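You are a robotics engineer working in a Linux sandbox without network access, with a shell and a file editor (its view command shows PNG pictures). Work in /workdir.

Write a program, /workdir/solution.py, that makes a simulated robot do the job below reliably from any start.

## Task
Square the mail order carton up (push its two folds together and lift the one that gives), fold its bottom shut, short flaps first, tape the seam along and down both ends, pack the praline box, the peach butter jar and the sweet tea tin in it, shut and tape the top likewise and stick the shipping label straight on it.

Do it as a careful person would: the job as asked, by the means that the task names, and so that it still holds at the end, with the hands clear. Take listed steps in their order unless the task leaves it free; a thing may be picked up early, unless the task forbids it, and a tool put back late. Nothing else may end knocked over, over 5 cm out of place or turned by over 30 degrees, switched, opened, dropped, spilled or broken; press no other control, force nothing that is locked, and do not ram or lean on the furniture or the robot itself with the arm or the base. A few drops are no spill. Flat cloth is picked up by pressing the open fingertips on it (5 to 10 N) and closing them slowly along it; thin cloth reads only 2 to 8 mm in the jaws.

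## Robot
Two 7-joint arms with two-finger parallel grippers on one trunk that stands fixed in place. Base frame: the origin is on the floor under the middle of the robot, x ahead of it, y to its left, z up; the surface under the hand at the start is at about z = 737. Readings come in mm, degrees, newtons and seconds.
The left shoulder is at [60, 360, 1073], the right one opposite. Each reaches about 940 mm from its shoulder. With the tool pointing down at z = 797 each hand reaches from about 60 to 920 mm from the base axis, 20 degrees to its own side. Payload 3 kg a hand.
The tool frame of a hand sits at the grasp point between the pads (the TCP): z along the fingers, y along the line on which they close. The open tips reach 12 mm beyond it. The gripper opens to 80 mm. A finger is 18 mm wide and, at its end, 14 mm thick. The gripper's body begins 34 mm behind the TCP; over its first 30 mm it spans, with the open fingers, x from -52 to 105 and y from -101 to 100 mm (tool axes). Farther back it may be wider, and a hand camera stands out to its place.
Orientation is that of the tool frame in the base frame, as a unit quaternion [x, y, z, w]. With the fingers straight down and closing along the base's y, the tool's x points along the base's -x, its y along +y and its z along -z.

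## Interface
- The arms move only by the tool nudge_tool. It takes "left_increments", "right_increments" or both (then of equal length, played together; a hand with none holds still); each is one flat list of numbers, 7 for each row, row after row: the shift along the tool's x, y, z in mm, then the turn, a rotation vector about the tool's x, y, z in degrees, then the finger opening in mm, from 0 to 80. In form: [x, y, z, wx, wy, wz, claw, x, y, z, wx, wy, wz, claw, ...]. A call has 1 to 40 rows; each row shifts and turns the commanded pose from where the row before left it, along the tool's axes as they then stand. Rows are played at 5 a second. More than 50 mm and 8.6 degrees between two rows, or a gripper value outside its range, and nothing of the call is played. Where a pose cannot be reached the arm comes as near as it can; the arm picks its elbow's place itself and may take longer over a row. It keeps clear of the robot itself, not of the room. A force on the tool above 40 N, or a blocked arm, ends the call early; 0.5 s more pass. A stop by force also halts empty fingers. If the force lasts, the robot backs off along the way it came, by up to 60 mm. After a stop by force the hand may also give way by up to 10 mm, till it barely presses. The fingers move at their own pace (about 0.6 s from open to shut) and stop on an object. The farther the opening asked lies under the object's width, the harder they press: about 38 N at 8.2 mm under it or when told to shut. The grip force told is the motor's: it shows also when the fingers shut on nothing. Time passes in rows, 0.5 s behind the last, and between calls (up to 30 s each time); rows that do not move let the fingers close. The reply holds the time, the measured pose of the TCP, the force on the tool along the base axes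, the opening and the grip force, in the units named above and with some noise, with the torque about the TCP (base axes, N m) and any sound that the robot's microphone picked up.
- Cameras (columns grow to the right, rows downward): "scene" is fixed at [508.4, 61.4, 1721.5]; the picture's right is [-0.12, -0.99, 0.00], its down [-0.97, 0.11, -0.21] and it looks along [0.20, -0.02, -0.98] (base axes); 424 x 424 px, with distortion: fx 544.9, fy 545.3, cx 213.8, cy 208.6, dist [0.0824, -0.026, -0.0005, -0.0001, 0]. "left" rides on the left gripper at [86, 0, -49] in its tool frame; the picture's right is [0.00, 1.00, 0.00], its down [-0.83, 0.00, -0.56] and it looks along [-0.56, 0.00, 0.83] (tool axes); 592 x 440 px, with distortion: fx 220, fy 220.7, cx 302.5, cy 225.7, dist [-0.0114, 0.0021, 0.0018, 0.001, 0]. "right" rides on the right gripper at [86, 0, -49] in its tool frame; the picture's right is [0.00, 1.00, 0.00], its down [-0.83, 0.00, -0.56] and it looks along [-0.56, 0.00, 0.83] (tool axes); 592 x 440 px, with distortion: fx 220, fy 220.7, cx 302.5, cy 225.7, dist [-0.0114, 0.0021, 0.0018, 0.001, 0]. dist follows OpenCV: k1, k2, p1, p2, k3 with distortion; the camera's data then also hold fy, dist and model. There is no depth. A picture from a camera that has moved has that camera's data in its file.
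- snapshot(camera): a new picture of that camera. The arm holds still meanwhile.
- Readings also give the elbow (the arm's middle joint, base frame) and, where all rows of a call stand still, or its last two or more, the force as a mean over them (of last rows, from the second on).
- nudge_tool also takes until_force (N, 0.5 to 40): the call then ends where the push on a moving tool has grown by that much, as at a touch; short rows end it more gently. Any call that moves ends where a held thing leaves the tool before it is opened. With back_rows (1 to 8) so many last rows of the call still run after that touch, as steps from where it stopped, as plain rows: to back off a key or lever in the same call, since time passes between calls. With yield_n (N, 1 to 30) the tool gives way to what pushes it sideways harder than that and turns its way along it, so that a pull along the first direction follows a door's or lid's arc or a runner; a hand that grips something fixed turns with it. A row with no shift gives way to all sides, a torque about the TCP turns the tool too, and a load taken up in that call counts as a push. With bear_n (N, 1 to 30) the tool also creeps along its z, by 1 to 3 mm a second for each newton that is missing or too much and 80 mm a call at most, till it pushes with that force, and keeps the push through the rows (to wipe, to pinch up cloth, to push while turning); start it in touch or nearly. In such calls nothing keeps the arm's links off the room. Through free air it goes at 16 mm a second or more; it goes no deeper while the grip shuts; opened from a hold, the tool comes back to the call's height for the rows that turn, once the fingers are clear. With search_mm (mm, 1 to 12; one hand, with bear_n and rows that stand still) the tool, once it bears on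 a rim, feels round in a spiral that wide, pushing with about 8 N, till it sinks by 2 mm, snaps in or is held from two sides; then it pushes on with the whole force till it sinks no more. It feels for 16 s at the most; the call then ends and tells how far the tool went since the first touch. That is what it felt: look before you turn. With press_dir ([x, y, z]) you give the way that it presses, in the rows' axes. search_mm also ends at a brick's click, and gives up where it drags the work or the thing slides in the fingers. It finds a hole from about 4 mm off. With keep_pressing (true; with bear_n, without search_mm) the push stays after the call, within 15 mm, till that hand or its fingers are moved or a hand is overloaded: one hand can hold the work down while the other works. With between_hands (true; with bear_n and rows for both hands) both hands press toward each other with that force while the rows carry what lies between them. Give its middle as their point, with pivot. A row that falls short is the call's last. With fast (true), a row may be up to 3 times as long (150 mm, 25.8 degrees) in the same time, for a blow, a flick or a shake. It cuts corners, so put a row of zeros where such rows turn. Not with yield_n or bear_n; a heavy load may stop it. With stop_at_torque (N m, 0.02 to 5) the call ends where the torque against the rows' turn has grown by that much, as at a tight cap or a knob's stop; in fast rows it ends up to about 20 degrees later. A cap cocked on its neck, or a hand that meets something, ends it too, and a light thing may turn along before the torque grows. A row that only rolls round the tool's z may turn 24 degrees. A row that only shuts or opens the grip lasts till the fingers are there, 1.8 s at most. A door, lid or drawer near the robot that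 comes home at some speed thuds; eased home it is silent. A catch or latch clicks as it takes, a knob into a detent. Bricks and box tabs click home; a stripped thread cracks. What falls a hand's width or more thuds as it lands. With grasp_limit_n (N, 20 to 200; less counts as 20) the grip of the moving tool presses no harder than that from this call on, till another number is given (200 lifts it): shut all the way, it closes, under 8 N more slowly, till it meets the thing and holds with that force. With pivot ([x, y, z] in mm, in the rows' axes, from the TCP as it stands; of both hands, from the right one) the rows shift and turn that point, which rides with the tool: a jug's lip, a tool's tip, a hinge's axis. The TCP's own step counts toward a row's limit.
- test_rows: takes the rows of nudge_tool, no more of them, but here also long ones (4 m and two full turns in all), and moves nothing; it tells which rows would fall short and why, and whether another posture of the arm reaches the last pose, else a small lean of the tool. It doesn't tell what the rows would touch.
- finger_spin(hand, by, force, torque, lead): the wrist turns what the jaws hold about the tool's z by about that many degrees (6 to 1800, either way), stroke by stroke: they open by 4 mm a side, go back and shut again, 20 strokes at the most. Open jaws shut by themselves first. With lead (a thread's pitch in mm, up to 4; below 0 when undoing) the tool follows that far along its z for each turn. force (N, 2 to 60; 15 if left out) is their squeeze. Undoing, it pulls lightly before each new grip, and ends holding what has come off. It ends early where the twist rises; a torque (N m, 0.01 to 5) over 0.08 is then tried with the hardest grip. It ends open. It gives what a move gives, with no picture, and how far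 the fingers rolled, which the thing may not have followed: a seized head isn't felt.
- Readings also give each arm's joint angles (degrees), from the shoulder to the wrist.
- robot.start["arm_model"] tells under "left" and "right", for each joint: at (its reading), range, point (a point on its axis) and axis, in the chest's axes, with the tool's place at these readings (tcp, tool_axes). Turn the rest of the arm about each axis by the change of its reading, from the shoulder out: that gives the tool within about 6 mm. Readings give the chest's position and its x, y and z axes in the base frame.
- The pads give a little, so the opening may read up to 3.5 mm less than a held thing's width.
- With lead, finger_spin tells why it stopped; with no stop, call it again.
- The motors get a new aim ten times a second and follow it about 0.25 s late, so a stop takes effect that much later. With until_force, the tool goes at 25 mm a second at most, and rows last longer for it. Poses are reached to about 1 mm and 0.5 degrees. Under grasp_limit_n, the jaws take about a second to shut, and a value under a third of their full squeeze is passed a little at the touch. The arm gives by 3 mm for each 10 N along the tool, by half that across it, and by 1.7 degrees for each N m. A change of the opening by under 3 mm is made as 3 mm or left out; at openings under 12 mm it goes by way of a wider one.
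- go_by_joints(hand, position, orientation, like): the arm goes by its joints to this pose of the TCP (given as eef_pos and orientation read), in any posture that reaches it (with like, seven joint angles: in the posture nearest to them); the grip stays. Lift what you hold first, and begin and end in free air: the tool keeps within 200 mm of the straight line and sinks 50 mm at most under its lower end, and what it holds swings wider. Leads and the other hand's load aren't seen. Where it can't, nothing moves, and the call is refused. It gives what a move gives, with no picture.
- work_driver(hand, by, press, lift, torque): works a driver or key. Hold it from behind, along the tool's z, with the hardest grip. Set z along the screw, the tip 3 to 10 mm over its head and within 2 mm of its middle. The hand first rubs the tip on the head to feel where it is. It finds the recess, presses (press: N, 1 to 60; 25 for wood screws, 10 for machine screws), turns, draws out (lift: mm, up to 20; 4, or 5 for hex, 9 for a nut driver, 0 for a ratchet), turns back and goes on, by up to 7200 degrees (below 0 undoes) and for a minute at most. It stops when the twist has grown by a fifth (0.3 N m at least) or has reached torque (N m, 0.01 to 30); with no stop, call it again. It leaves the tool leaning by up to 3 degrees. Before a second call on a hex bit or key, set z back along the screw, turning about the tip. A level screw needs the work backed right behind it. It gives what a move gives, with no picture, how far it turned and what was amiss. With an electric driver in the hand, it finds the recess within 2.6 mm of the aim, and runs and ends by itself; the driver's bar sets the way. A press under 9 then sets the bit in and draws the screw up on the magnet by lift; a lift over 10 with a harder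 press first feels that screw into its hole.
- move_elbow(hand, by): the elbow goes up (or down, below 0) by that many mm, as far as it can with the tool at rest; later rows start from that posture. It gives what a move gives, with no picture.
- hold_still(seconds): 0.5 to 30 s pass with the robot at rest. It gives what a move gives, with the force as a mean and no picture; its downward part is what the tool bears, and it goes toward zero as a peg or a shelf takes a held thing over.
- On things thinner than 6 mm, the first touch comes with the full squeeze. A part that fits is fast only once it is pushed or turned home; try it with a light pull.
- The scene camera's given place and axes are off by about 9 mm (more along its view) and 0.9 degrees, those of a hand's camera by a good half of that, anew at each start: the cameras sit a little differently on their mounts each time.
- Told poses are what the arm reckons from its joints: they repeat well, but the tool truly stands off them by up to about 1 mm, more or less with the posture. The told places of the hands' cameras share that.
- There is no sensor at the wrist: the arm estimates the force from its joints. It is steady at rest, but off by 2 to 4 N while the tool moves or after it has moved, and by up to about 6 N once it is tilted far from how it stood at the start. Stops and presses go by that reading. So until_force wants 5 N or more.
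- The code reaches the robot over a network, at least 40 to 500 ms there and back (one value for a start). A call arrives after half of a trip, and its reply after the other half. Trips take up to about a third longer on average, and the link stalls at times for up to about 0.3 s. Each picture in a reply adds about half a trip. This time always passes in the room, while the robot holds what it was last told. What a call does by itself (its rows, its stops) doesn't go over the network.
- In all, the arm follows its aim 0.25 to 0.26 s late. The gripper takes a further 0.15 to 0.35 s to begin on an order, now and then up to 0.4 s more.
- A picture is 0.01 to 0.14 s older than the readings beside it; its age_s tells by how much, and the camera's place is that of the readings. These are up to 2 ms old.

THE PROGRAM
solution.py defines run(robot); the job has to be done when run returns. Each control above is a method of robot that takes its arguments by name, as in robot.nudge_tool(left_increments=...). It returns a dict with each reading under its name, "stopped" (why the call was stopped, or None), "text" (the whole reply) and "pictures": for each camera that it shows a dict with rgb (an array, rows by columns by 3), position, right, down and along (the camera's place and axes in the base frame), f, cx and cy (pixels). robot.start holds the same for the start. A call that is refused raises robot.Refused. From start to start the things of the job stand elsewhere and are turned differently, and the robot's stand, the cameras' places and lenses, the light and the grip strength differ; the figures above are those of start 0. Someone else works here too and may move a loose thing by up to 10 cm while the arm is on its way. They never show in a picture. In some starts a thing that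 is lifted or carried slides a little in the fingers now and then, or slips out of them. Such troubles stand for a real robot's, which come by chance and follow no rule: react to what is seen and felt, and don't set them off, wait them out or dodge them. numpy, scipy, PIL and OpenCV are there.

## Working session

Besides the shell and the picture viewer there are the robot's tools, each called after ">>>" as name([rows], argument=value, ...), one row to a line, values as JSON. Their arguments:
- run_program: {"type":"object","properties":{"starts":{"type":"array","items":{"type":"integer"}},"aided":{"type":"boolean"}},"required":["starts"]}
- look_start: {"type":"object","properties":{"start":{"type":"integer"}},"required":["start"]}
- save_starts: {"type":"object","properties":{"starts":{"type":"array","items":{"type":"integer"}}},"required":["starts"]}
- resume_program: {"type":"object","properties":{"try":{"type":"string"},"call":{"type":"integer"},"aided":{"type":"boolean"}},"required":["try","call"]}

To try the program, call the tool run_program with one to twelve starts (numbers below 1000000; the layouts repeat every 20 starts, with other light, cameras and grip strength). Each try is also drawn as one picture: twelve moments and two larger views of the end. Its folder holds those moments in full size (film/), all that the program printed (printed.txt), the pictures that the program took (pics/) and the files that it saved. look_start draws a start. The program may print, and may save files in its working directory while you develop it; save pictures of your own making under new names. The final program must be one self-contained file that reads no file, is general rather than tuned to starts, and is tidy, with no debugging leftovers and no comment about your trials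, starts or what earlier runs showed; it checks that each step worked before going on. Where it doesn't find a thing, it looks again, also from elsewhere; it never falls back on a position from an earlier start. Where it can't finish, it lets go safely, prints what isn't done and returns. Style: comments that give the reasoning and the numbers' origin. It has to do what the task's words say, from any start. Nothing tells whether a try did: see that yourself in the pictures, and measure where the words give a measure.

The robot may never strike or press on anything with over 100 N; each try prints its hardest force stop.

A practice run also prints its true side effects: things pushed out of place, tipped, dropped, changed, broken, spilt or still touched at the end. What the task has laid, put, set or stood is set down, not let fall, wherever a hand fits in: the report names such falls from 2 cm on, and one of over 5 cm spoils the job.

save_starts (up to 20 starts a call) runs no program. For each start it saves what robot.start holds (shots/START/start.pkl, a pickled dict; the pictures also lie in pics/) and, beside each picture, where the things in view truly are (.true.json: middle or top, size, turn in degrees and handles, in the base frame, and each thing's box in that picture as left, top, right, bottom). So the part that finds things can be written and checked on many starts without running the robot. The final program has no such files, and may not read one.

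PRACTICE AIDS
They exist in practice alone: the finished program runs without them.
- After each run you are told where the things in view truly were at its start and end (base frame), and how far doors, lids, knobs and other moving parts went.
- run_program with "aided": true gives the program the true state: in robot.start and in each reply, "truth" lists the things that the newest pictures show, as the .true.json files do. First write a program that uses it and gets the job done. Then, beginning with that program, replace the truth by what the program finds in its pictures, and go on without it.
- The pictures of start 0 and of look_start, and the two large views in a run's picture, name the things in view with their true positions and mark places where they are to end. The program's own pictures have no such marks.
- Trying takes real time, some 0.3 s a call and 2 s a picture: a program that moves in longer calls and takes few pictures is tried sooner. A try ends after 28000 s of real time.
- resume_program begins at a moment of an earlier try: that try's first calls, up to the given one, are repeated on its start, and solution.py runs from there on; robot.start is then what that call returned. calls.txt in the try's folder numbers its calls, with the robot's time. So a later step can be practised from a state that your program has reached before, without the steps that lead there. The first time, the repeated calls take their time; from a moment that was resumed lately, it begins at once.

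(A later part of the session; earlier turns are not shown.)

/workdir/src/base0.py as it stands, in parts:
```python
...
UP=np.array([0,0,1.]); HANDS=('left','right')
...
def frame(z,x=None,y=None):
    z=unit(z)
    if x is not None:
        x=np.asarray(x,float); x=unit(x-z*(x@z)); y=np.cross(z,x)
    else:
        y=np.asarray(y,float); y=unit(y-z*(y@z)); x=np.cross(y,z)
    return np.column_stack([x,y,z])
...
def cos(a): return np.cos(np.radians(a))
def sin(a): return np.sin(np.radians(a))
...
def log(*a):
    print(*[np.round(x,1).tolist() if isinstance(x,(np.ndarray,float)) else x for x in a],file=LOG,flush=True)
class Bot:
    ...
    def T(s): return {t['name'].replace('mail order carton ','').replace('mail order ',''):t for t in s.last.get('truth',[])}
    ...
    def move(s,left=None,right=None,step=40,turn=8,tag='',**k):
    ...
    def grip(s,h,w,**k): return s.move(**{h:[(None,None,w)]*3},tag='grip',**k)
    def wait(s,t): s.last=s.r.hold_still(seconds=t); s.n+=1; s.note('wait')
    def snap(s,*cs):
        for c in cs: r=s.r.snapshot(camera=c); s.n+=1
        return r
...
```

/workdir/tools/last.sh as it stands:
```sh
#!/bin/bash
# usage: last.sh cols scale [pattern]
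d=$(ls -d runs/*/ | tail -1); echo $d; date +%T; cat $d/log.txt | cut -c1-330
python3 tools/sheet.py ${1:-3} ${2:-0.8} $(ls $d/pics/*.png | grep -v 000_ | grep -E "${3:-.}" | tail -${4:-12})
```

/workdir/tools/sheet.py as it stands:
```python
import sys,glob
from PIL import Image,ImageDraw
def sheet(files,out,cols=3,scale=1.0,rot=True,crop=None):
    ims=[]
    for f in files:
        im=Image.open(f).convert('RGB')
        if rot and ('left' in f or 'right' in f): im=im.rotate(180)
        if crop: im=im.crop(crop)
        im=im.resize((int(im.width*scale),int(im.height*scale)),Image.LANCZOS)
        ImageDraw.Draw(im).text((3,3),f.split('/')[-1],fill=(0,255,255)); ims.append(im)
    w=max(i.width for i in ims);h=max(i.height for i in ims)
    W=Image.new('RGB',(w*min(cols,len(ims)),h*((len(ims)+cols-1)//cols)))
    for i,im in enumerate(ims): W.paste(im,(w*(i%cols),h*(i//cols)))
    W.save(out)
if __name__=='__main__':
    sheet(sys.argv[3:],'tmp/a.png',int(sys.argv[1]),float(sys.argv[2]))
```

View /workdir/tmp/a.png

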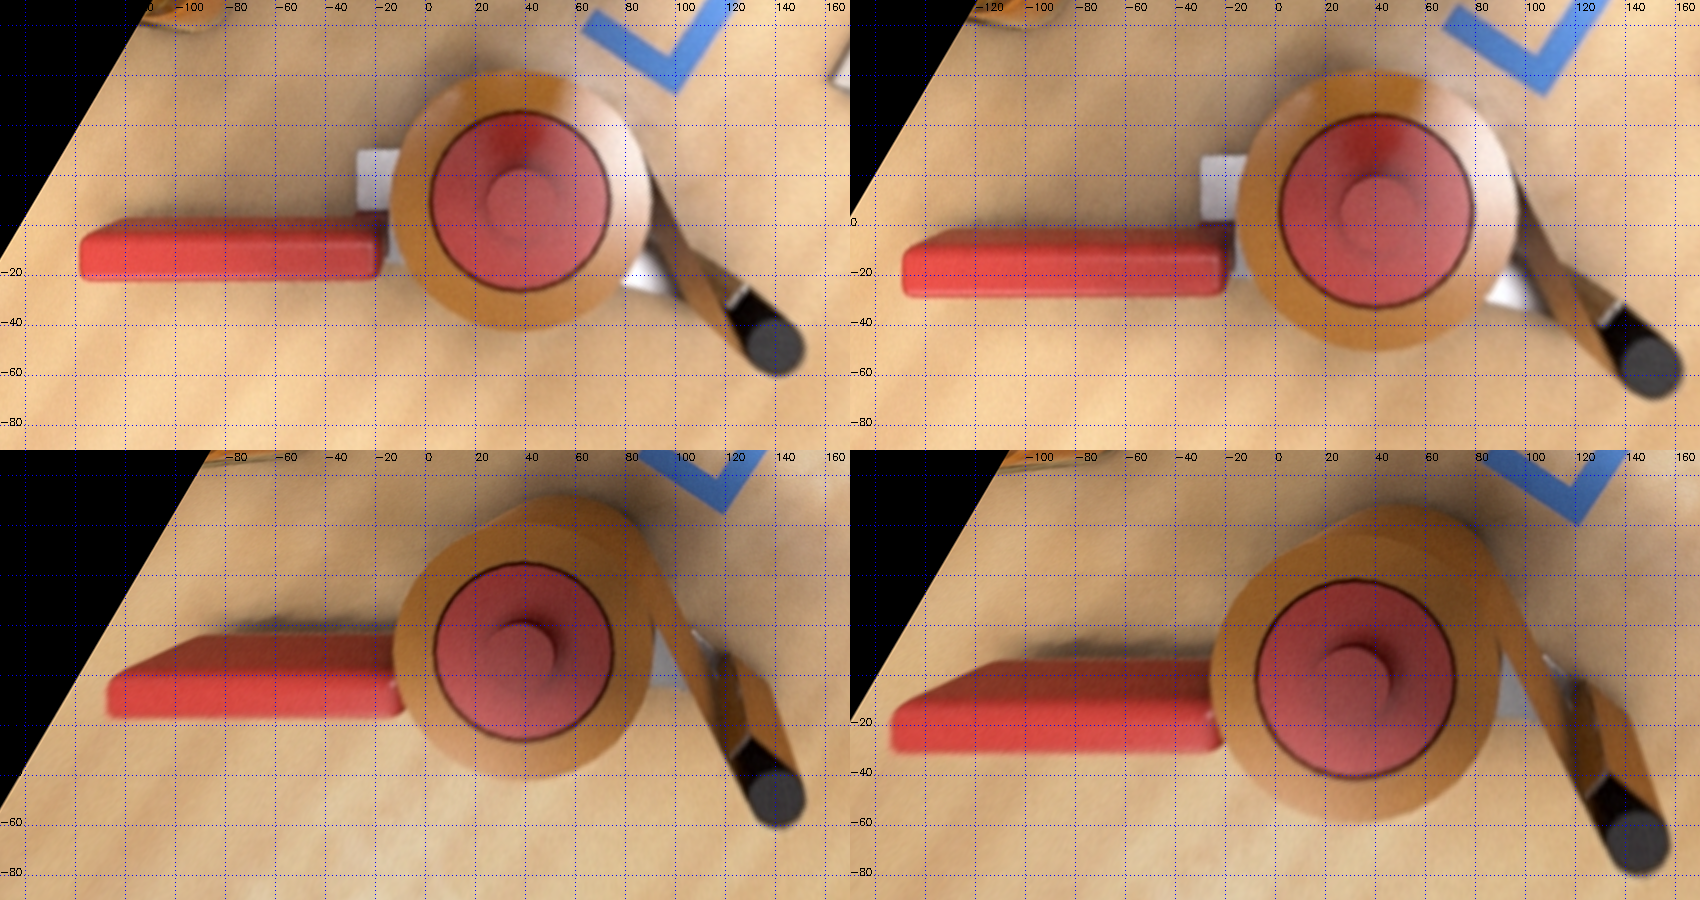

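```bash
cd /workdir; cat > exp/e6.py <<'E'
def run(robot):
    b=Bot(robot); b.watch=('red tape gun',); T=b.T(); C=T['carton']
    c=np.array(C['centre']); c[2]=C['foot_top_z'][0]; u=np.array([cos(C['yaw']),sin(C['yaw']),0]); v=np.cross(UP,u)
    P=lambda a,bb,z:c+a*u+bb*v+z*UP
    g=np.array([739,-444,772.]); X=np.array([cos(6),sin(6),0]); Y=np.cross(UP,X)
    gp=g-38*X-17*Y; RG=frame(-UP,x=-X)
    roller=RG.T@(g+141.5*X-50.5*Y-gp)
    RL=frame(-UP*cos(30)+u*sin(30),x=u)
    RL=frame(-UP*cos(25)+u*sin(25),x=-u)
    b.move(right=(gp+120*UP,RG,60),left=(P(20,-40,150),RL,60))
    b.move(right=(gp,RG,60),left=(P(20,-40,40),RL,60),step=20)
    b.grip('right',0); b.snap('right')
    b.move(left=(P(20,-40,10),RL),until_force=15,step=3)
    b.move(right=(gp+30*UP,RG),step=5); b.wait(1); log(b.last['right_ft_torque'])
    b.move(right=(gp+220*UP-50*X,RG),step=20); b.snap('right')
    def G(q,a):
        R=frame(-u,x=-v*cos(a)+UP*sin(a)); return (q-R@roller,R)
    b.move(right=G(P(170,40,100),45),turn=6); b.wait(1); log(b.last['right_ft_torque'],b.last['right_joint angles'])
    b.move(right=G(P(170,40,40),45)); b.snap('left','scene')
    b.move(right=G(P(170,40,10),45),until_force=6,step=2,tag='touch'); log(b.last['right_ft_torque'])
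    q=b.cmd['right'][0]+b.cmd['right'][1]@roller; log('roller z',q-c)
    for d in(10,30,60,100):
        b.move(right=G(q-d*v,45),step=4,tag=f'drag{d}'); log(b.last['right_ft_torque'])
    b.snap('left')
    for d in(10,20,30):
        b.move(right=G(q-(100+d)*v+d*UP,45),step=4,tag=f'up{d}'); log(b.last['right_ft_torque'])
    b.snap('left')
    b.move(right=G(q-200*v+40*UP,45),step=4,tag=f'far'); log(b.last['right_ft_torque'])
    b.snap('left')
    for a in(65,85,105,125,145):
        b.move(right=G(q-200*v+(40+max(0,a-85)*.6)*UP,a),step=10,turn=3,tag=f'tilt{a}'); log(b.last['right_ft_torque'])
        b.snap('left')
    b.move(right=G(q-260*v+76*UP,145),step=4,tag=f'far');b.snap('left','scene')
E
cat src/base0.py exp/e6.py > solution.py
```

```text
(no output)
```

>>> run_program(starts=[1], aided=true)

```text
start 1: the program ran to its end; ended at 65 s after 39 calls; force stops 0; side effects: mo gun is still touched; picture: runs/007_start1/film.png
truly, at the start (base frame, mm): mail order carton middle [709.0, -55.0, 744.0], turned -94.0 degrees; praline box middle [729.0, 164.0, 763.0], turned -61.0 degrees; mail order carton inside top [665.0, -52.0, 816.0], turned -94.0 degrees; peach butter jar middle [605.0, -369.0, 776.0], turned -84.0 degrees; sweet tea tin middle [617.0, 191.0, 776.0], turned -99.0 degrees; shipping label middle [832.0, 143.0, 818.0], turned -94.0 degrees; mail order carton back bottom flap middle [615.0, -189.0, 753.0], turned to 0.0 degrees (shut 90.0, open 0.0); mail order carton front bottom flap middle [623.0, -50.0, 744.0], turned to 0.0 degrees (shut 90.0, open 0.0); mail order carton back wall middle [701.0, -195.0, 753.0], turned to 178.0 degrees (shut 90.0, open 0.0); label feeder middle [863.0, 141.0, 780.0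], turned -94.0 degrees; mail order carton left bottom flap middle [629.0, -20.0, 751.0], turned to 0.0 degrees (shut 90.0, open 0.0); mail order carton left wall middle [711.0, -25.0, 751.0], turned to 2.0 degrees (shut 90.0, open 0.0); mail order carton left top flap middle [794.0, -30.0, 751.0], turned to 0.0 degrees (shut 90.0, open 0.0); mail order carton back top flap middle [787.0, -200.0, 753.0], turned to 0.0 degrees (shut 90.0, open 0.0)
truly, at the end (base frame, mm): praline box middle [729.0, 164.0, 763.0], turned -61.0 degrees; peach butter jar middle [605.0, -369.0, 776.0], turned -84.0 degrees; sweet tea tin middle [617.0, 191.0, 776.0], turned -99.0 degrees; shipping label middle [832.0, 143.0, 818.0], turned -94.0 degrees; mail order carton front bottom flap middle [624.0, -50.0, 744.0], turned to 0.0 degrees (shut 90.0, open 0.0); red tape gun middle [628.0, -205.0, 878.0], turned 153.0 degrees; mail order carton left wall middle [712.0, -26.0, 751.0], turned to 2.0 degrees (shut 90.0, open 0.0); mail order carton left bottom flap middle [630.0, -20.0, 750.0], turned to 0.4 degrees (shut 90.0, open 0.0); mail order carton back wall middle [701.0, -195.0, 753.0], turned to 178.0 degrees (shut 90.0, open 0.0); mail order carton back bottom flap middle [615.0, -190.0, 753.0], turned to 0.4 degrees (shut 90.0, open 0.0); mail order carton front top flap middle [796.0, -61.0, 744.0], turned to 0.0 degrees (shut 90.0, open 0.0); mail order carton left top flap middle [794.0, -31.0, 751.0], turned to 0.0 degrees (shut 90.0, open 0.0); mail order carton back top flap middle [787.0, -201.0, 753.0], turned to 0.0 degrees (shut 90.0, open 0.0); label feeder middle [863.0, 141.0, 780.0], turned -94.0 degrees; carton leaflet middle [1063.0, -147.0, 875.0], turned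 -94.0 degrees
truly, parts that move: mail order carton back bottom flap turns from 90 (shut) to 0 (open) degrees: 0 at the start, 0 to 0.4 on the way, 0.4 at the end; mail order carton front bottom flap turns from 90 (shut) to 0 (open) degrees: 0 at the start, 0 to 0 on the way, 0 at the end; mail order carton back wall turns from 90 (shut) to 0 (open) degrees: 178 at the start, 178 to 178 on the way, 178 at the end; mail order carton left bottom flap turns from 90 (shut) to 0 (open) degrees: 0 at the start, 0 to 0.4 on the way, 0.4 at the end; mail order carton left wall turns from 90 (shut) to 0 (open) degrees: 2 at the start, 2 to 2 on the way, 2 at the end; mail order carton left top flap turns from 90 (shut) to 0 (open) degrees: 0 at the start, 0 to 0 on the way, 0 at the end; mail order carton back top flap turns from 90 (shut) to 0 (open) degrees: 0 at the start, 0 to 0 on the way, 0 at the end; mail order carton front top flap turns from 90 (shut) to 0 (open) degrees: 0 at the start, 0 to 0 on the way, 0 at the end
```

```bash
cd /workdir; tools/last.sh 4 0.75 | sed 's/wall.*t\[[^]]*\]//'
```

```text
runs/007_start1/
21:58:39
#1  t4.1 l: e[0.2,0.6,-0.3] F[1,0,0] w60.2 r: e[0.6,0.9,0.7] F[-1,-2,-1] w60.2  ton [709,-55,744] y-94 t0 gun [739,-444,772] y6 t0 
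#2  t6.1 l: e[0.6,0.3,0.5] F[-1,1,0] w60.2 r: e[0.6,0.9,0.5] F[0,0,1] w60.2  ton [709,-55,744] y-94 t0 gun [739,-444,772] y6 t0 
#3 grip t9.0 l: e[0.5,0.3,0.4] F[-1,1,0] w60.2 r: e[0.5,0.4,0.6] F[0,0,1] w22.1  ton [709,-55,744] y-94 t0 gun [739,-443,772] y6 t0 
#5  t11.7 l: e[1.1,0.1,15.8] F[-2,2,1] w59.8 r: e[0.4,0.2,0.5] F[-1,0,1] w22.1  ton [710,-55,744] y-94 t0 gun [739,-444,772] y6 t0 {'stopped': 'stopped in row 9 (left hand): the force on the tool changed by as much'}
#6  t13.6 l: e[-1.1,0.3,0.0] F[-1,2,1] w60.2 r: e[-0.2,0.2,0.0] F[0,0,-5] w22.1  ton [710,-55,744] y-94 t0 gun [738,-444,801] y6 t1 
#7 wait t15.3 l: e[-1.0,0.3,0.0] F[-1,2,2] w60.2 r: e[-0.2,0.2,0.0] F[0,-1,-6] w22.1  ton [710,-55,744] y-94 t0 gun [738,-444,801] y6 t1 
[0.12, 0.22, -0.32]
#8  t18.0 l: e[-0.9,0.3,0.0] F[0,1,1] w60.2 r: e[-0.9,0.4,-0.3] F[0,-1,-6] w22.1  ton [710,-55,744] y-94 t0 gun [686,-449,977] y6 t20 
#10  t22.6 l: e[-1.1,0.3,0.0] F[-1,2,1] w60.2 r: e[0.2,-0.1,-0.0] F[-1,-6,-6] w22.1  ton [710,-55,744] y-94 t0 gun [673,-209,982] y22 t103 
#11 wait t24.5 l: e[-1.0,0.3,0.0] F[-1,2,1] w60.2 r: e[0.1,0.1,0.1] F[0,-5,-6] w22.1  ton [710,-55,744] y-94 t0 gun [672,-208,982] y22 t103 
[0.27, 0.42, -0.18] [-17.2, 26.4, 11.2, 117.0, 84.5, 87.7, -8.2]
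#12  t25.6 l: e[-1.1,0.3,0.0] F[-1,1,1] w59.8 r: e[0.3,-0.2,0.1] F[-2,-4,-5] w22.1  ton [710,-56,744] y-94 t0 gun [673,-208,921] y22 t103 
#15 touch t29.9 l: e[-1.0,0.4,0.4] F[0,1,1] w60.2 r: e[0.5,0.4,6.6] F[-1,-4,-4] w22.1  gun [673,-208,899] y22 t103 {'stopped': 'stopped in row 15 (right hand): the force on the tool changed by as mu'}
[0.43, 0.09, -0.29]
roller z [32.0, -172.1, 19.0]
#16 drag10 t31.0 l: e[-1.1,0.2,0.7] F[0,1,2] w60.2 r: e[-0.1,-0.3,0.0] F[0,-5,-3] w22.1  gun [666,-208,900] y23 t104 
[0.76, 0.03, -0.08]
#17 drag30 t33.0 l: e[-1.2,0.2,0.9] F[0,1,2] w60.2 r: e[-0.4,-0.6,0.7] F[1,-6,-1] w22.1  gun [646,-207,901] y22 t104 
[0.71, -0.3, -0.06]
#18 drag60 t35.3 l: e[-1.2,0.3,0.8] F[1,0,1] w60.2 r: e[-1.1,-0.4,0.5] F[1,-5,0] w22.1  gun [615,-204,901] y22 t104 
[0.45, -0.16, -0.07]
#19 drag100 t38.2 l: e[-1.1,0.3,0.6] F[0,0,1] w60.2 r: e[-1.5,-0.4,0.9] F[1,-4,-2] w22.1  gun [575,-201,901] y23 t104 
[0.35, 0.05, -0.2]
#21 up10 t40.0 l: e[-1.1,0.2,0.4] F[0,0,1] w60.2 r: e[-1.3,-0.5,-0.1] F[-2,-4,-7] w22.1  gun [565,-201,909] y23 t104 
[0.55, 0.28, -0.29]
#22 up20 t41.5 l: e[-1.1,0.2,0.4] F[0,0,1] w60.2 r: e[-1.2,-0.0,0.7] F[1,-5,-8] w22.1  gun [555,-200,920] y23 t104 
[0.89, 0.41, -0.12]
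#23 up30 t43.0 l: e[-1.1,0.2,0.4] F[0,1,1] w60.2 r: e[-0.6,-0.1,1.0] F[-1,-3,-6] w22.1  gun [546,-199,931] y23 t103 
[0.45, 0.46, -0.38]
#25 far t47.6 l: e[-1.2,0.2,0.5] F[0,1,1] w60.2 r: e[-0.2,0.4,1.2] F[2,-4,-6] w22.1  gun [476,-194,941] y22 t103 
[0.48, 0.34, -0.09]
#27 tilt65 t50.2 l: e[-1.0,0.2,0.5] F[0,1,1] w60.2 r: e[0.0,0.0,0.5] F[-3,-4,-7] w22.1  gun [527,-198,955] y37 t107 
[0.23, 0.33, -0.42]
#29 tilt85 t52.7 l: e[-1.0,0.2,0.5] F[0,1,0] w60.2 r: e[0.4,0.2,-0.7] F[-2,-4,-6] w22.1  gun [580,-201,950] y75 t109 
[0.23, 0.19, -0.31]
#31 tilt105 t55.4 l: e[-1.1,0.2,0.5] F[0,1,-1] w60.2 r: e[0.7,0.2,-1.8] F[-2,-2,-7] w22.1  gun [629,-205,939] y125 t108 
[0.46, 0.14, -0.43]
#33 tilt125 t57.8 l: e[-1.1,0.2,0.5] F[0,1,0] w60.2 r: e[-0.6,-0.3,-2.6] F[-2,-5,-7] w22.1  gun [666,-208,913] y145 t105 
[0.32, 0.01, -0.38]
#35 tilt145 t60.2 l: e[-1.0,0.1,0.4] F[0,1,-2] w60.2 r: e[-0.8,-0.6,-4.4] F[-2,-4,-5] w22.1  gun [688,-210,876] y153 t100 
[0.28, -0.07, -0.26]
#37 far t64.4 l: e[-1.1,0.2,0.4] F[0,1,-2] w60.2 r: e[-2.1,-0.4,-1.7] F[0,-4,-8] w22.1  gun [627,-205,878] y153 t100 
```

View /workdir/tmp/a.png

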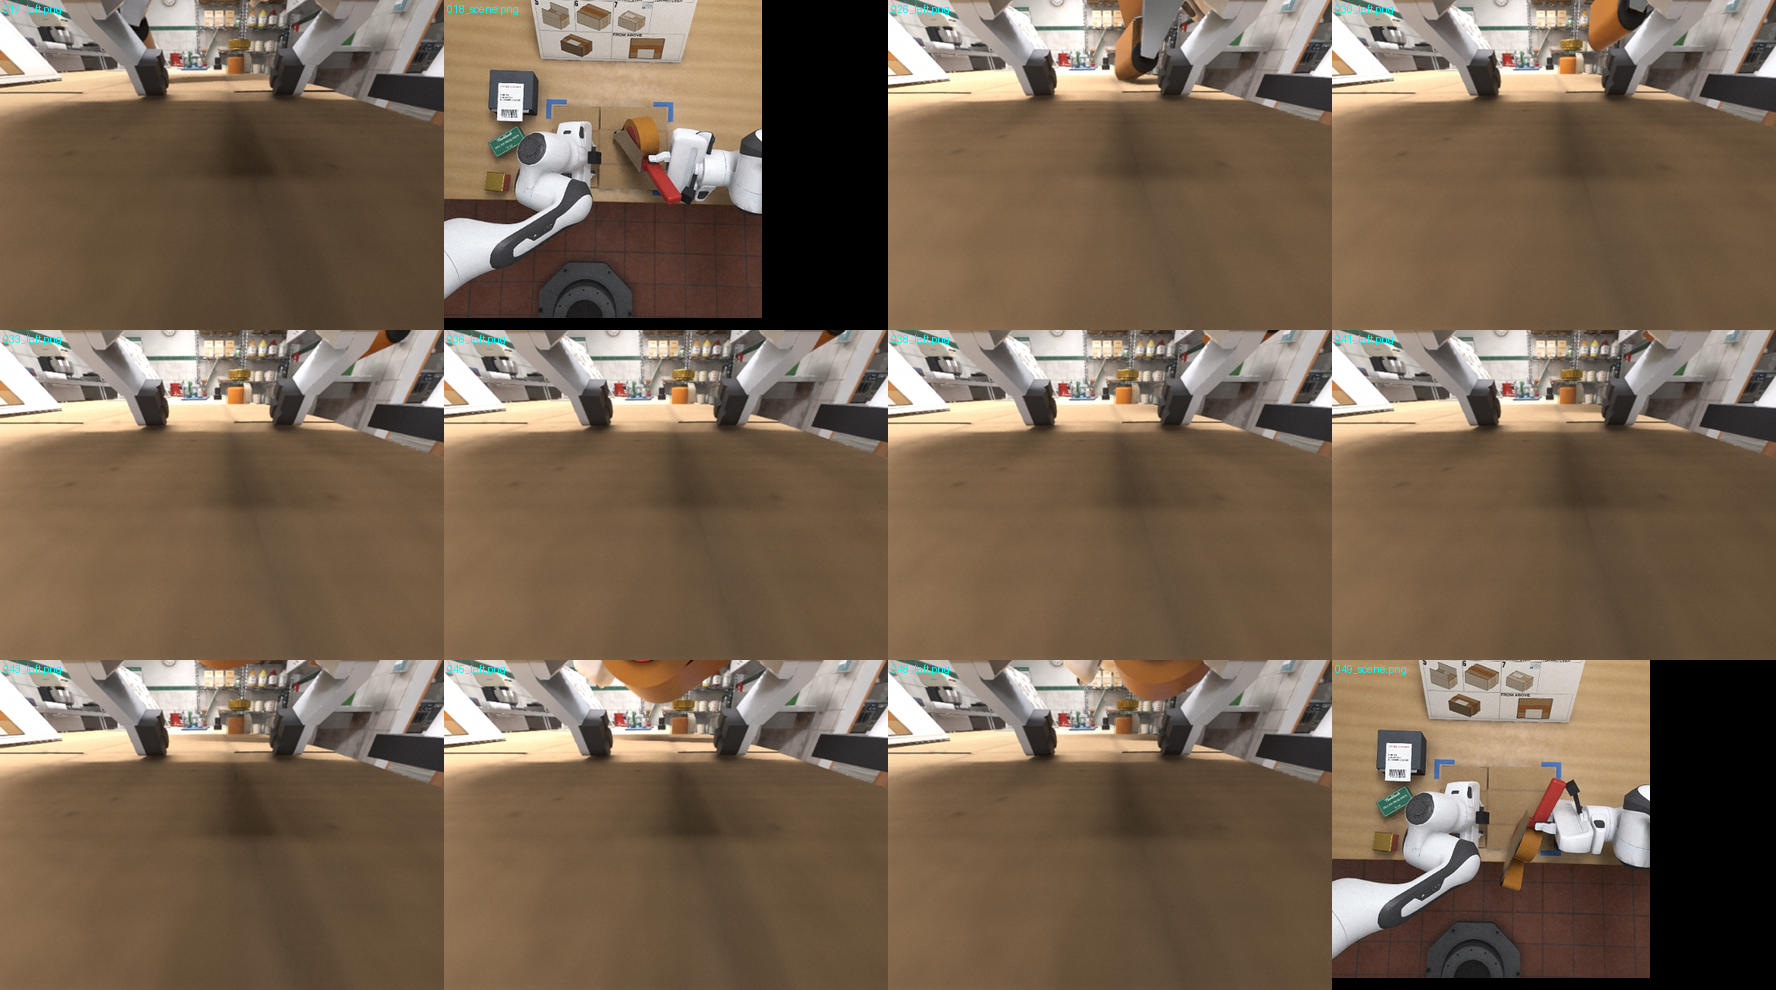

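```bash
cd /workdir; cat > exp/e7.py <<'E'
def run(robot):
    b=Bot(robot); b.watch=('red tape gun',); T=b.T(); C=T['carton']
    c=np.array(C['centre']); c[2]=C['foot_top_z'][0]; u=np.array([cos(C['yaw']),sin(C['yaw']),0]); v=np.cross(UP,u)
    P=lambda a,bb,z:c+a*u+bb*v+z*UP
    g=np.array([739,-444,772.]); X=np.array([cos(6),sin(6),0]); Y=np.cross(UP,X)
    be=30
    gp=g-38*X-17*Y; RG=frame(-UP*cos(be)+X*sin(be),x=X)
    roller=RG.T@(g+141.5*X-50.5*Y-gp)
    RL=frame(-UP*cos(15)+u*sin(15),x=-u)
    b.move(right=[(gp+200*UP-100*X,frame(-UP,x=Y),60),(gp+120*UP,RG,60)],left=(P(0,-40,150),RL,60)); log(b.last['right_joint angles'])
    b.move(right=(gp+15*UP,RG,60),left=(P(0,-40,40),RL,60),step=20)
    b.move(right=(gp-6*UP,RG,60),step=2,until_force=6)
    roller=RG.T@(g+141.5*X-50.5*Y-b.cmd['right'][0]); gp=b.cmd['right'][0]; log(gp-g)
    b.grip('right',0); b.snap('right')
    b.move(left=(P(0,-40,10),RL),until_force=8,step=3)
    b.move(left=(b.cmd['left'][0]-5*UP,RL))
    b.move(right=(gp+30*UP,RG),step=5); b.wait(1); log(b.last['right_ft_torque'])
    b.move(right=(gp+220*UP-50*X,RG),step=20)
    def G(q,a):
        Xg=v*cos(a)-UP*sin(a); R=frame(-u*cos(be)+Xg*sin(be),x=Xg); return (q-R@roller,R)
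    b.move(right=G(P(170,40,100),45),turn=6); b.wait(1); log(b.last['right_ft_torque'],b.last['right_joint angles'])
    b.move(right=G(P(170,40,40),45)); b.snap('left','scene','right')
    b.move(right=G(P(170,40,10),45),until_force=6,step=2,tag='touch'); log(b.last['right_ft_torque'])
    q=b.cmd['right'][0]+b.cmd['right'][1]@roller; log('roller z',q-c)
    for i in range(3):
        q=q-4*UP; b.move(right=G(q,45),step=2,tag='press'); log(b.last['right_ft_torque'])
    for d in(10,30,60,100):
        b.move(right=G(q-d*v,45),step=4,tag=f'drag{d}'); log(b.last['right_ft_torque'])
    b.snap('left','scene')
    for d in(10,20,40):
        b.move(right=G(q-(100+d)*v+d*UP,45),step=4,tag=f'up{d}'); log(b.last['right_ft_torque'])
    b.snap('left','scene')
E
cat src/base0.py exp/e7.py > solution.py
```

```text
(no output)
```

>>> run_program(starts=[1], aided=true)

```text
start 1: the program ran to its end; ended at 76 s after 36 calls; force stops 0; side effects: mo carton left is still touched; mo carton left bottom is still touched; mo gun is still touched; picture: runs/008_start1/film.png
truly, at the start (base frame, mm): mail order carton middle [709.0, -55.0, 744.0], turned -94.0 degrees; praline box middle [729.0, 164.0, 763.0], turned -61.0 degrees; mail order carton inside top [665.0, -52.0, 816.0], turned -94.0 degrees; peach butter jar middle [605.0, -369.0, 776.0], turned -84.0 degrees; sweet tea tin middle [617.0, 191.0, 776.0], turned -99.0 degrees; shipping label middle [832.0, 143.0, 818.0], turned -94.0 degrees; mail order carton back bottom flap middle [615.0, -189.0, 753.0], turned to 0.0 degrees (shut 90.0, open 0.0); mail order carton front bottom flap middle [623.0, -50.0, 744.0], turned to 0.0 degrees (shut 90.0, open 0.0); mail order carton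 back wall middle [701.0, -195.0, 753.0], turned to 178.0 degrees (shut 90.0, open 0.0); label feeder middle [863.0, 141.0, 780.0], turned -94.0 degrees; mail order carton left bottom flap middle [629.0, -20.0, 751.0], turned to 0.0 degrees (shut 90.0, open 0.0); mail order carton left wall middle [711.0, -25.0, 751.0], turned to 2.0 degrees (shut 90.0, open 0.0); mail order carton left top flap middle [794.0, -30.0, 751.0], turned to 0.0 degrees (shut 90.0, open 0.0); mail order carton back top flap middle [787.0, -200.0, 753.0], turned to 0.0 degrees (shut 90.0, open 0.0)
truly, at the end (base frame, mm): praline box middle [729.0, 164.0, 763.0], turned -61.0 degrees; peach butter jar middle [605.0, -369.0, 776.0], turned -84.0 degrees; sweet tea tin middle [617.0, 191.0, 776.0], turned -99.0 degrees; shipping label middle [832.0, 143.0, 818.0], turned -94.0 degrees; mail order carton front bottom flap middle [624.0, -51.0, 744.0], turned to -0.0 degrees (shut 90.0, open 0.0); mail order carton left wall middle [712.0, -26.0, 751.0], turned to 2.0 degrees (shut 90.0, open 0.0); mail order carton left bottom flap middle [630.0, -21.0, 750.0], turned to 0.4 degrees (shut 90.0, open 0.0); red tape gun middle [690.0, -283.0, 1034.0], turned 3.0 degrees; mail order carton left top flap middle [795.0, -31.0, 751.0], turned to 0.0 degrees (shut 90.0, open 0.0); mail order carton front top flap middle [797.0, -61.0, 744.0], turned to -0.0 degrees (shut 90.0, open 0.0); mail order carton back wall middle [702.0, -196.0, 753.0], turned to 178.0 degrees (shut 90.0, open 0.0); mail order carton back bottom flap middle [616.0, -190.0, 753.0], turned to 0.0 degrees (shut 90.0, open 0.0); mail order carton right wall middle [700.0, -226.0, 747.0], turned to 2.0 degrees (shut 90.0,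 open 0.0); mail order carton right bottom flap middle [618.0, -221.0, 747.0], turned to -0.0 degrees (shut 90.0, open 0.0); mail order carton back top flap middle [788.0, -201.0, 753.0], turned to 0.0 degrees (shut 90.0, open 0.0); mail order carton right top flap middle [782.0, -231.0, 747.0], turned to -0.0 degrees (shut 90.0, open 0.0)
truly, parts that move: mail order carton back bottom flap turns from 90 (shut) to 0 (open) degrees: 0 at the start, 0 to 0 on the way, 0 at the end; mail order carton front bottom flap turns from 90 (shut) to 0 (open) degrees: 0 at the start, 0 to 0 on the way, -0 at the end; mail order carton back wall turns from 90 (shut) to 0 (open) degrees: 178 at the start, 178 to 178 on the way, 178 at the end; mail order carton left bottom flap turns from 90 (shut) to 0 (open) degrees: 0 at the start, 0 to 0.4 on the way, 0.4 at the end; mail order carton left wall turns from 90 (shut) to 0 (open) degrees: 2 at the start, 2 to 2 on the way, 2 at the end; mail order carton left top flap turns from 90 (shut) to 0 (open) degrees: 0 at the start, 0 to 0 on the way, 0 at the end; mail order carton back top flap turns from 90 (shut) to 0 (open) degrees: 0 at the start, 0 to 0 on the way, 0 at the end; mail order carton front top flap turns from 90 (shut) to 0 (open) degrees: 0 at the start, 0 to 0 on the way, -0 at the end
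```

```bash
cd /workdir; tools/last.sh 4 0.75 | sed 's/wall.*t\[[^]]*\]//'
```

```text
runs/008_start1/
22:02:24
#1  t5.4 l: e[-0.3,0.6,0.0] F[0,0,0] w60.2 r: e[0.2,-0.1,0.7] F[-1,-3,0] w60.2  ton [709,-55,744] y-94 t0 gun [739,-444,772] y6 t0 
[0.0, 26.2, -5.1, 119.1, 56.6, 8.9, 116.0]
#2  t7.3 l: e[0.6,0.0,0.2] F[0,1,0] w60.2 r: e[0.6,0.7,0.7] F[-1,-2,0] w60.2  ton [709,-55,744] y-94 t0 gun [739,-444,772] y6 t0 
#3  t10.0 l: e[0.4,0.0,0.0] F[0,1,1] w60.2 r: e[-0.4,0.5,8.7] F[-2,-2,3] w60.2  ton [709,-55,744] y-94 t0 gun [739,-444,772] y7 t0 {'stopped': 'stopped in row 9 (right hand): the force on the tool changed by as muc'}
[-36.4, -20.4, 2.7]
#4 grip t11.9 l: e[0.4,-0.1,0.1] F[0,1,1] w60.2 r: e[0.0,-0.2,-0.1] F[0,-3,2] w22.1  ton [709,-55,744] y-94 t0 gun [739,-443,772] y6 t0 
#6  t14.6 l: e[1.2,0.5,14.6] F[0,2,0] w59.8 r: e[-0.6,0.1,-0.3] F[-1,-1,0] w22.1  ton [710,-55,744] y-94 t0 gun [738,-443,772] y6 t0 {'stopped': 'stopped in row 8 (left hand): the force on the tool changed by as much'}
#7  t15.5 l: e[-0.4,0.0,4.7] F[-2,3,9] w60.2 r: e[-1.1,-0.2,-0.4] F[0,0,-1] w22.1  ton [710,-55,744] y-94 t0 gun [738,-443,772] y6 t0 
#8  t18.1 l: e[-0.3,0.0,4.7] F[-1,3,8] w60.2 r: e[0.6,0.1,-0.4] F[-2,-1,-7] w22.1  ton [710,-55,744] y-94 t0 gun [739,-443,802] y6 t1 
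#9 wait t19.8 l: e[-0.3,-0.1,4.7] F[-1,3,8] w60.2 r: e[0.6,0.1,-0.3] F[-2,-1,-7] w22.1  ton [710,-55,744] y-94 t0 gun [739,-443,802] y6 t1 
[0.4, 0.17, -0.15]
#10  t22.5 l: e[-0.3,-0.1,4.7] F[-1,2,8] w60.2 r: e[1.1,-0.3,0.5] F[-1,-2,-6] w22.1  ton [710,-56,744] y-94 t0 gun [690,-449,993] y6 t0 
#11  t24.2 l: e[-0.2,-0.2,4.7] F[-1,3,9] w60.2 r: e[19.2,-217.2,2.4] F[-2,-2,-5] w22.1  ton [710,-56,744] y-94 t0 gun [691,-421,993] y2 t10 {'right hand out of reach, approached as far as the arm can': 'row 3 (row 3: joint 7 at its end (1 is at the shoulder); short by 12.0 mm and 6.0 degre
#12 wait t25.9 l: e[-0.2,-0.2,4.7] F[-1,3,9] w60.2 r: e[-0.2,-0.1,-0.3] F[-1,-2,-5] w22.1  ton [710,-56,744] y-94 t0 gun [691,-421,993] y2 t10 
[0.31, 0.19, -0.06] [69.5, 52.3, -90.0, 125.1, 87.7, 62.1, 118.8]
#13  t26.9 l: e[-0.2,-0.2,4.7] F[-1,3,9] w60.2 r: e[19.0,-217.3,62.2] F[-1,-2,-5] w22.1  ton [710,-56,744] y-94 t0 gun [691,-421,993] y2 t10 {'right hand out of reach, approached as far as the arm can': 'row 1 (row 1: joint 7 at its end (1 is at the shoulder); short by 19.0 mm and 8.0 degre
#19 touch t54.5 l: e[0.0,-0.4,4.7] F[-1,3,8] w60.2 r: e[30.8,-90.8,87.6] F[-1,-3,-4] w22.1  gun [700,-291,1001] y10 t40 
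[0.36, 0.19, 0.08]
roller z [137.5, -250.6, 228.2]
#21 press t63.6 l: e[0.1,-0.5,4.7] F[-1,3,9] w60.2 r: e[-89.1,2.8,-98.8] F[-3,-2,-6] w22.1  gun [690,-280,1034] y6 t50 {'right hand out of reach, approached as far as the arm can': 'row 30 (row 30: joint 7 at its end (1 is at the shoulder); short by 2.0 mm and 3.0 degr
[0.49, 0.09, -0.2]
#23 press t65.8 l: e[-0.1,-0.8,4.5] F[-1,3,9] w60.2 r: e[-88.1,2.9,-95.0] F[0,-2,-6] w22.1  gun [692,-281,1034] y5 t52 {'right hand out of reach, approached as far as the arm can': 'row 2 (row 2: joint 7 at its end (1 is at the shoulder); short by 4.0 mm and 2.0 degree
[0.41, 0.2, -0.1]
#25 press t68.0 l: e[-0.1,-0.8,4.5] F[-1,3,8] w60.2 r: e[-88.2,2.5,-91.5] F[-2,-2,-7] w22.1  gun [692,-282,1034] y5 t53 {'right hand out of reach, approached as far as the arm can': 'row 2 (row 2: joint 7 at its end (1 is at the shoulder); short by 4.0 mm and 2.0 degree
[0.53, 0.16, -0.4]
#26 drag10 t68.9 l: e[-0.1,-0.8,4.5] F[-1,3,9] w60.2 r: e[-77.3,2.5,-90.9] F[-2,-3,-6] w22.1  gun [693,-281,1034] y5 t53 {'right hand out of reach, approached as far as the arm can': 'row 1 (row 1: joint 7 at its end (1 is at the shoulder); short by 4.0 mm and 2.0 degree
[0.51, 0.01, -0.21]
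#27 drag30 t69.8 l: e[-0.1,-0.8,4.5] F[-1,2,8] w60.2 r: e[-57.1,1.2,-91.9] F[-2,-4,-6] w22.1  gun [693,-282,1033] y4 t54 {'right hand out of reach, approached as far as the arm can': 'row 1 (row 1: joint 7 at its end (1 is at the shoulder); short by 4.0 mm and 2.0 degree
[0.47, 0.22, 0.05]
#28 drag60 t70.7 l: e[-0.1,-0.8,4.5] F[-1,3,9] w60.2 r: e[-27.7,-1.6,-91.8] F[-2,-3,-6] w22.1  gun [692,-283,1034] y4 t54 {'right hand out of reach, approached as far as the arm can': 'row 1 (row 1: joint 7 at its end (1 is at the shoulder); short by 4.0 mm and 2.0 degree
[0.38, 0.18, -0.09]
#29 drag100 t71.7 l: e[0.0,-0.8,4.5] F[-1,3,9] w60.2 r: e[11.3,-3.5,-91.8] F[-2,-2,-6] w22.1  gun [691,-282,1034] y4 t55 {'right hand out of reach, approached as far as the arm can': 'row 1 (row 1: joint 7 at its end (1 is at the shoulder); short by 4.0 mm and 2.0 degree
[0.44, 0.28, -0.06]
#32 up10 t73.2 l: e[0.0,-0.9,4.5] F[-1,3,9] w60.2 r: e[21.2,-4.6,-102.7] F[-1,-3,-6] w22.1  gun [692,-283,1033] y3 t55 {'right hand out of reach, approached as far as the arm can': 'row 1 (row 1: joint 7 at its end (1 is at the shoulder); short by 4.0 mm and 2.0 degree
[0.53, 0.28, -0.18]
#33 up20 t74.2 l: e[0.0,-0.9,4.5] F[-1,2,9] w60.2 r: e[30.5,-5.4,-111.7] F[-1,-3,-6] w22.1  gun [691,-283,1034] y3 t55 {'right hand out of reach, approached as far as the arm can': 'row 1 (row 1: joint 7 at its end (1 is at the shoulder); short by 4.0 mm and 2.0 degree
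[0.53, 0.3, -0.09]
#34 up40 t75.1 l: e[0.0,-0.9,4.5] F[-1,3,8] w60.2 r: e[49.2,-6.4,-131.5] F[-2,-2,-5] w22.1  gun [690,-283,1034] y3 t56 {'right hand out of reach, approached as far as the arm can': 'row 1 (row 1: joint 7 at its end (1 is at the shoulder); short by 3.0 mm and 1.0 degree
[0.49, 0.34, -0.06]
```

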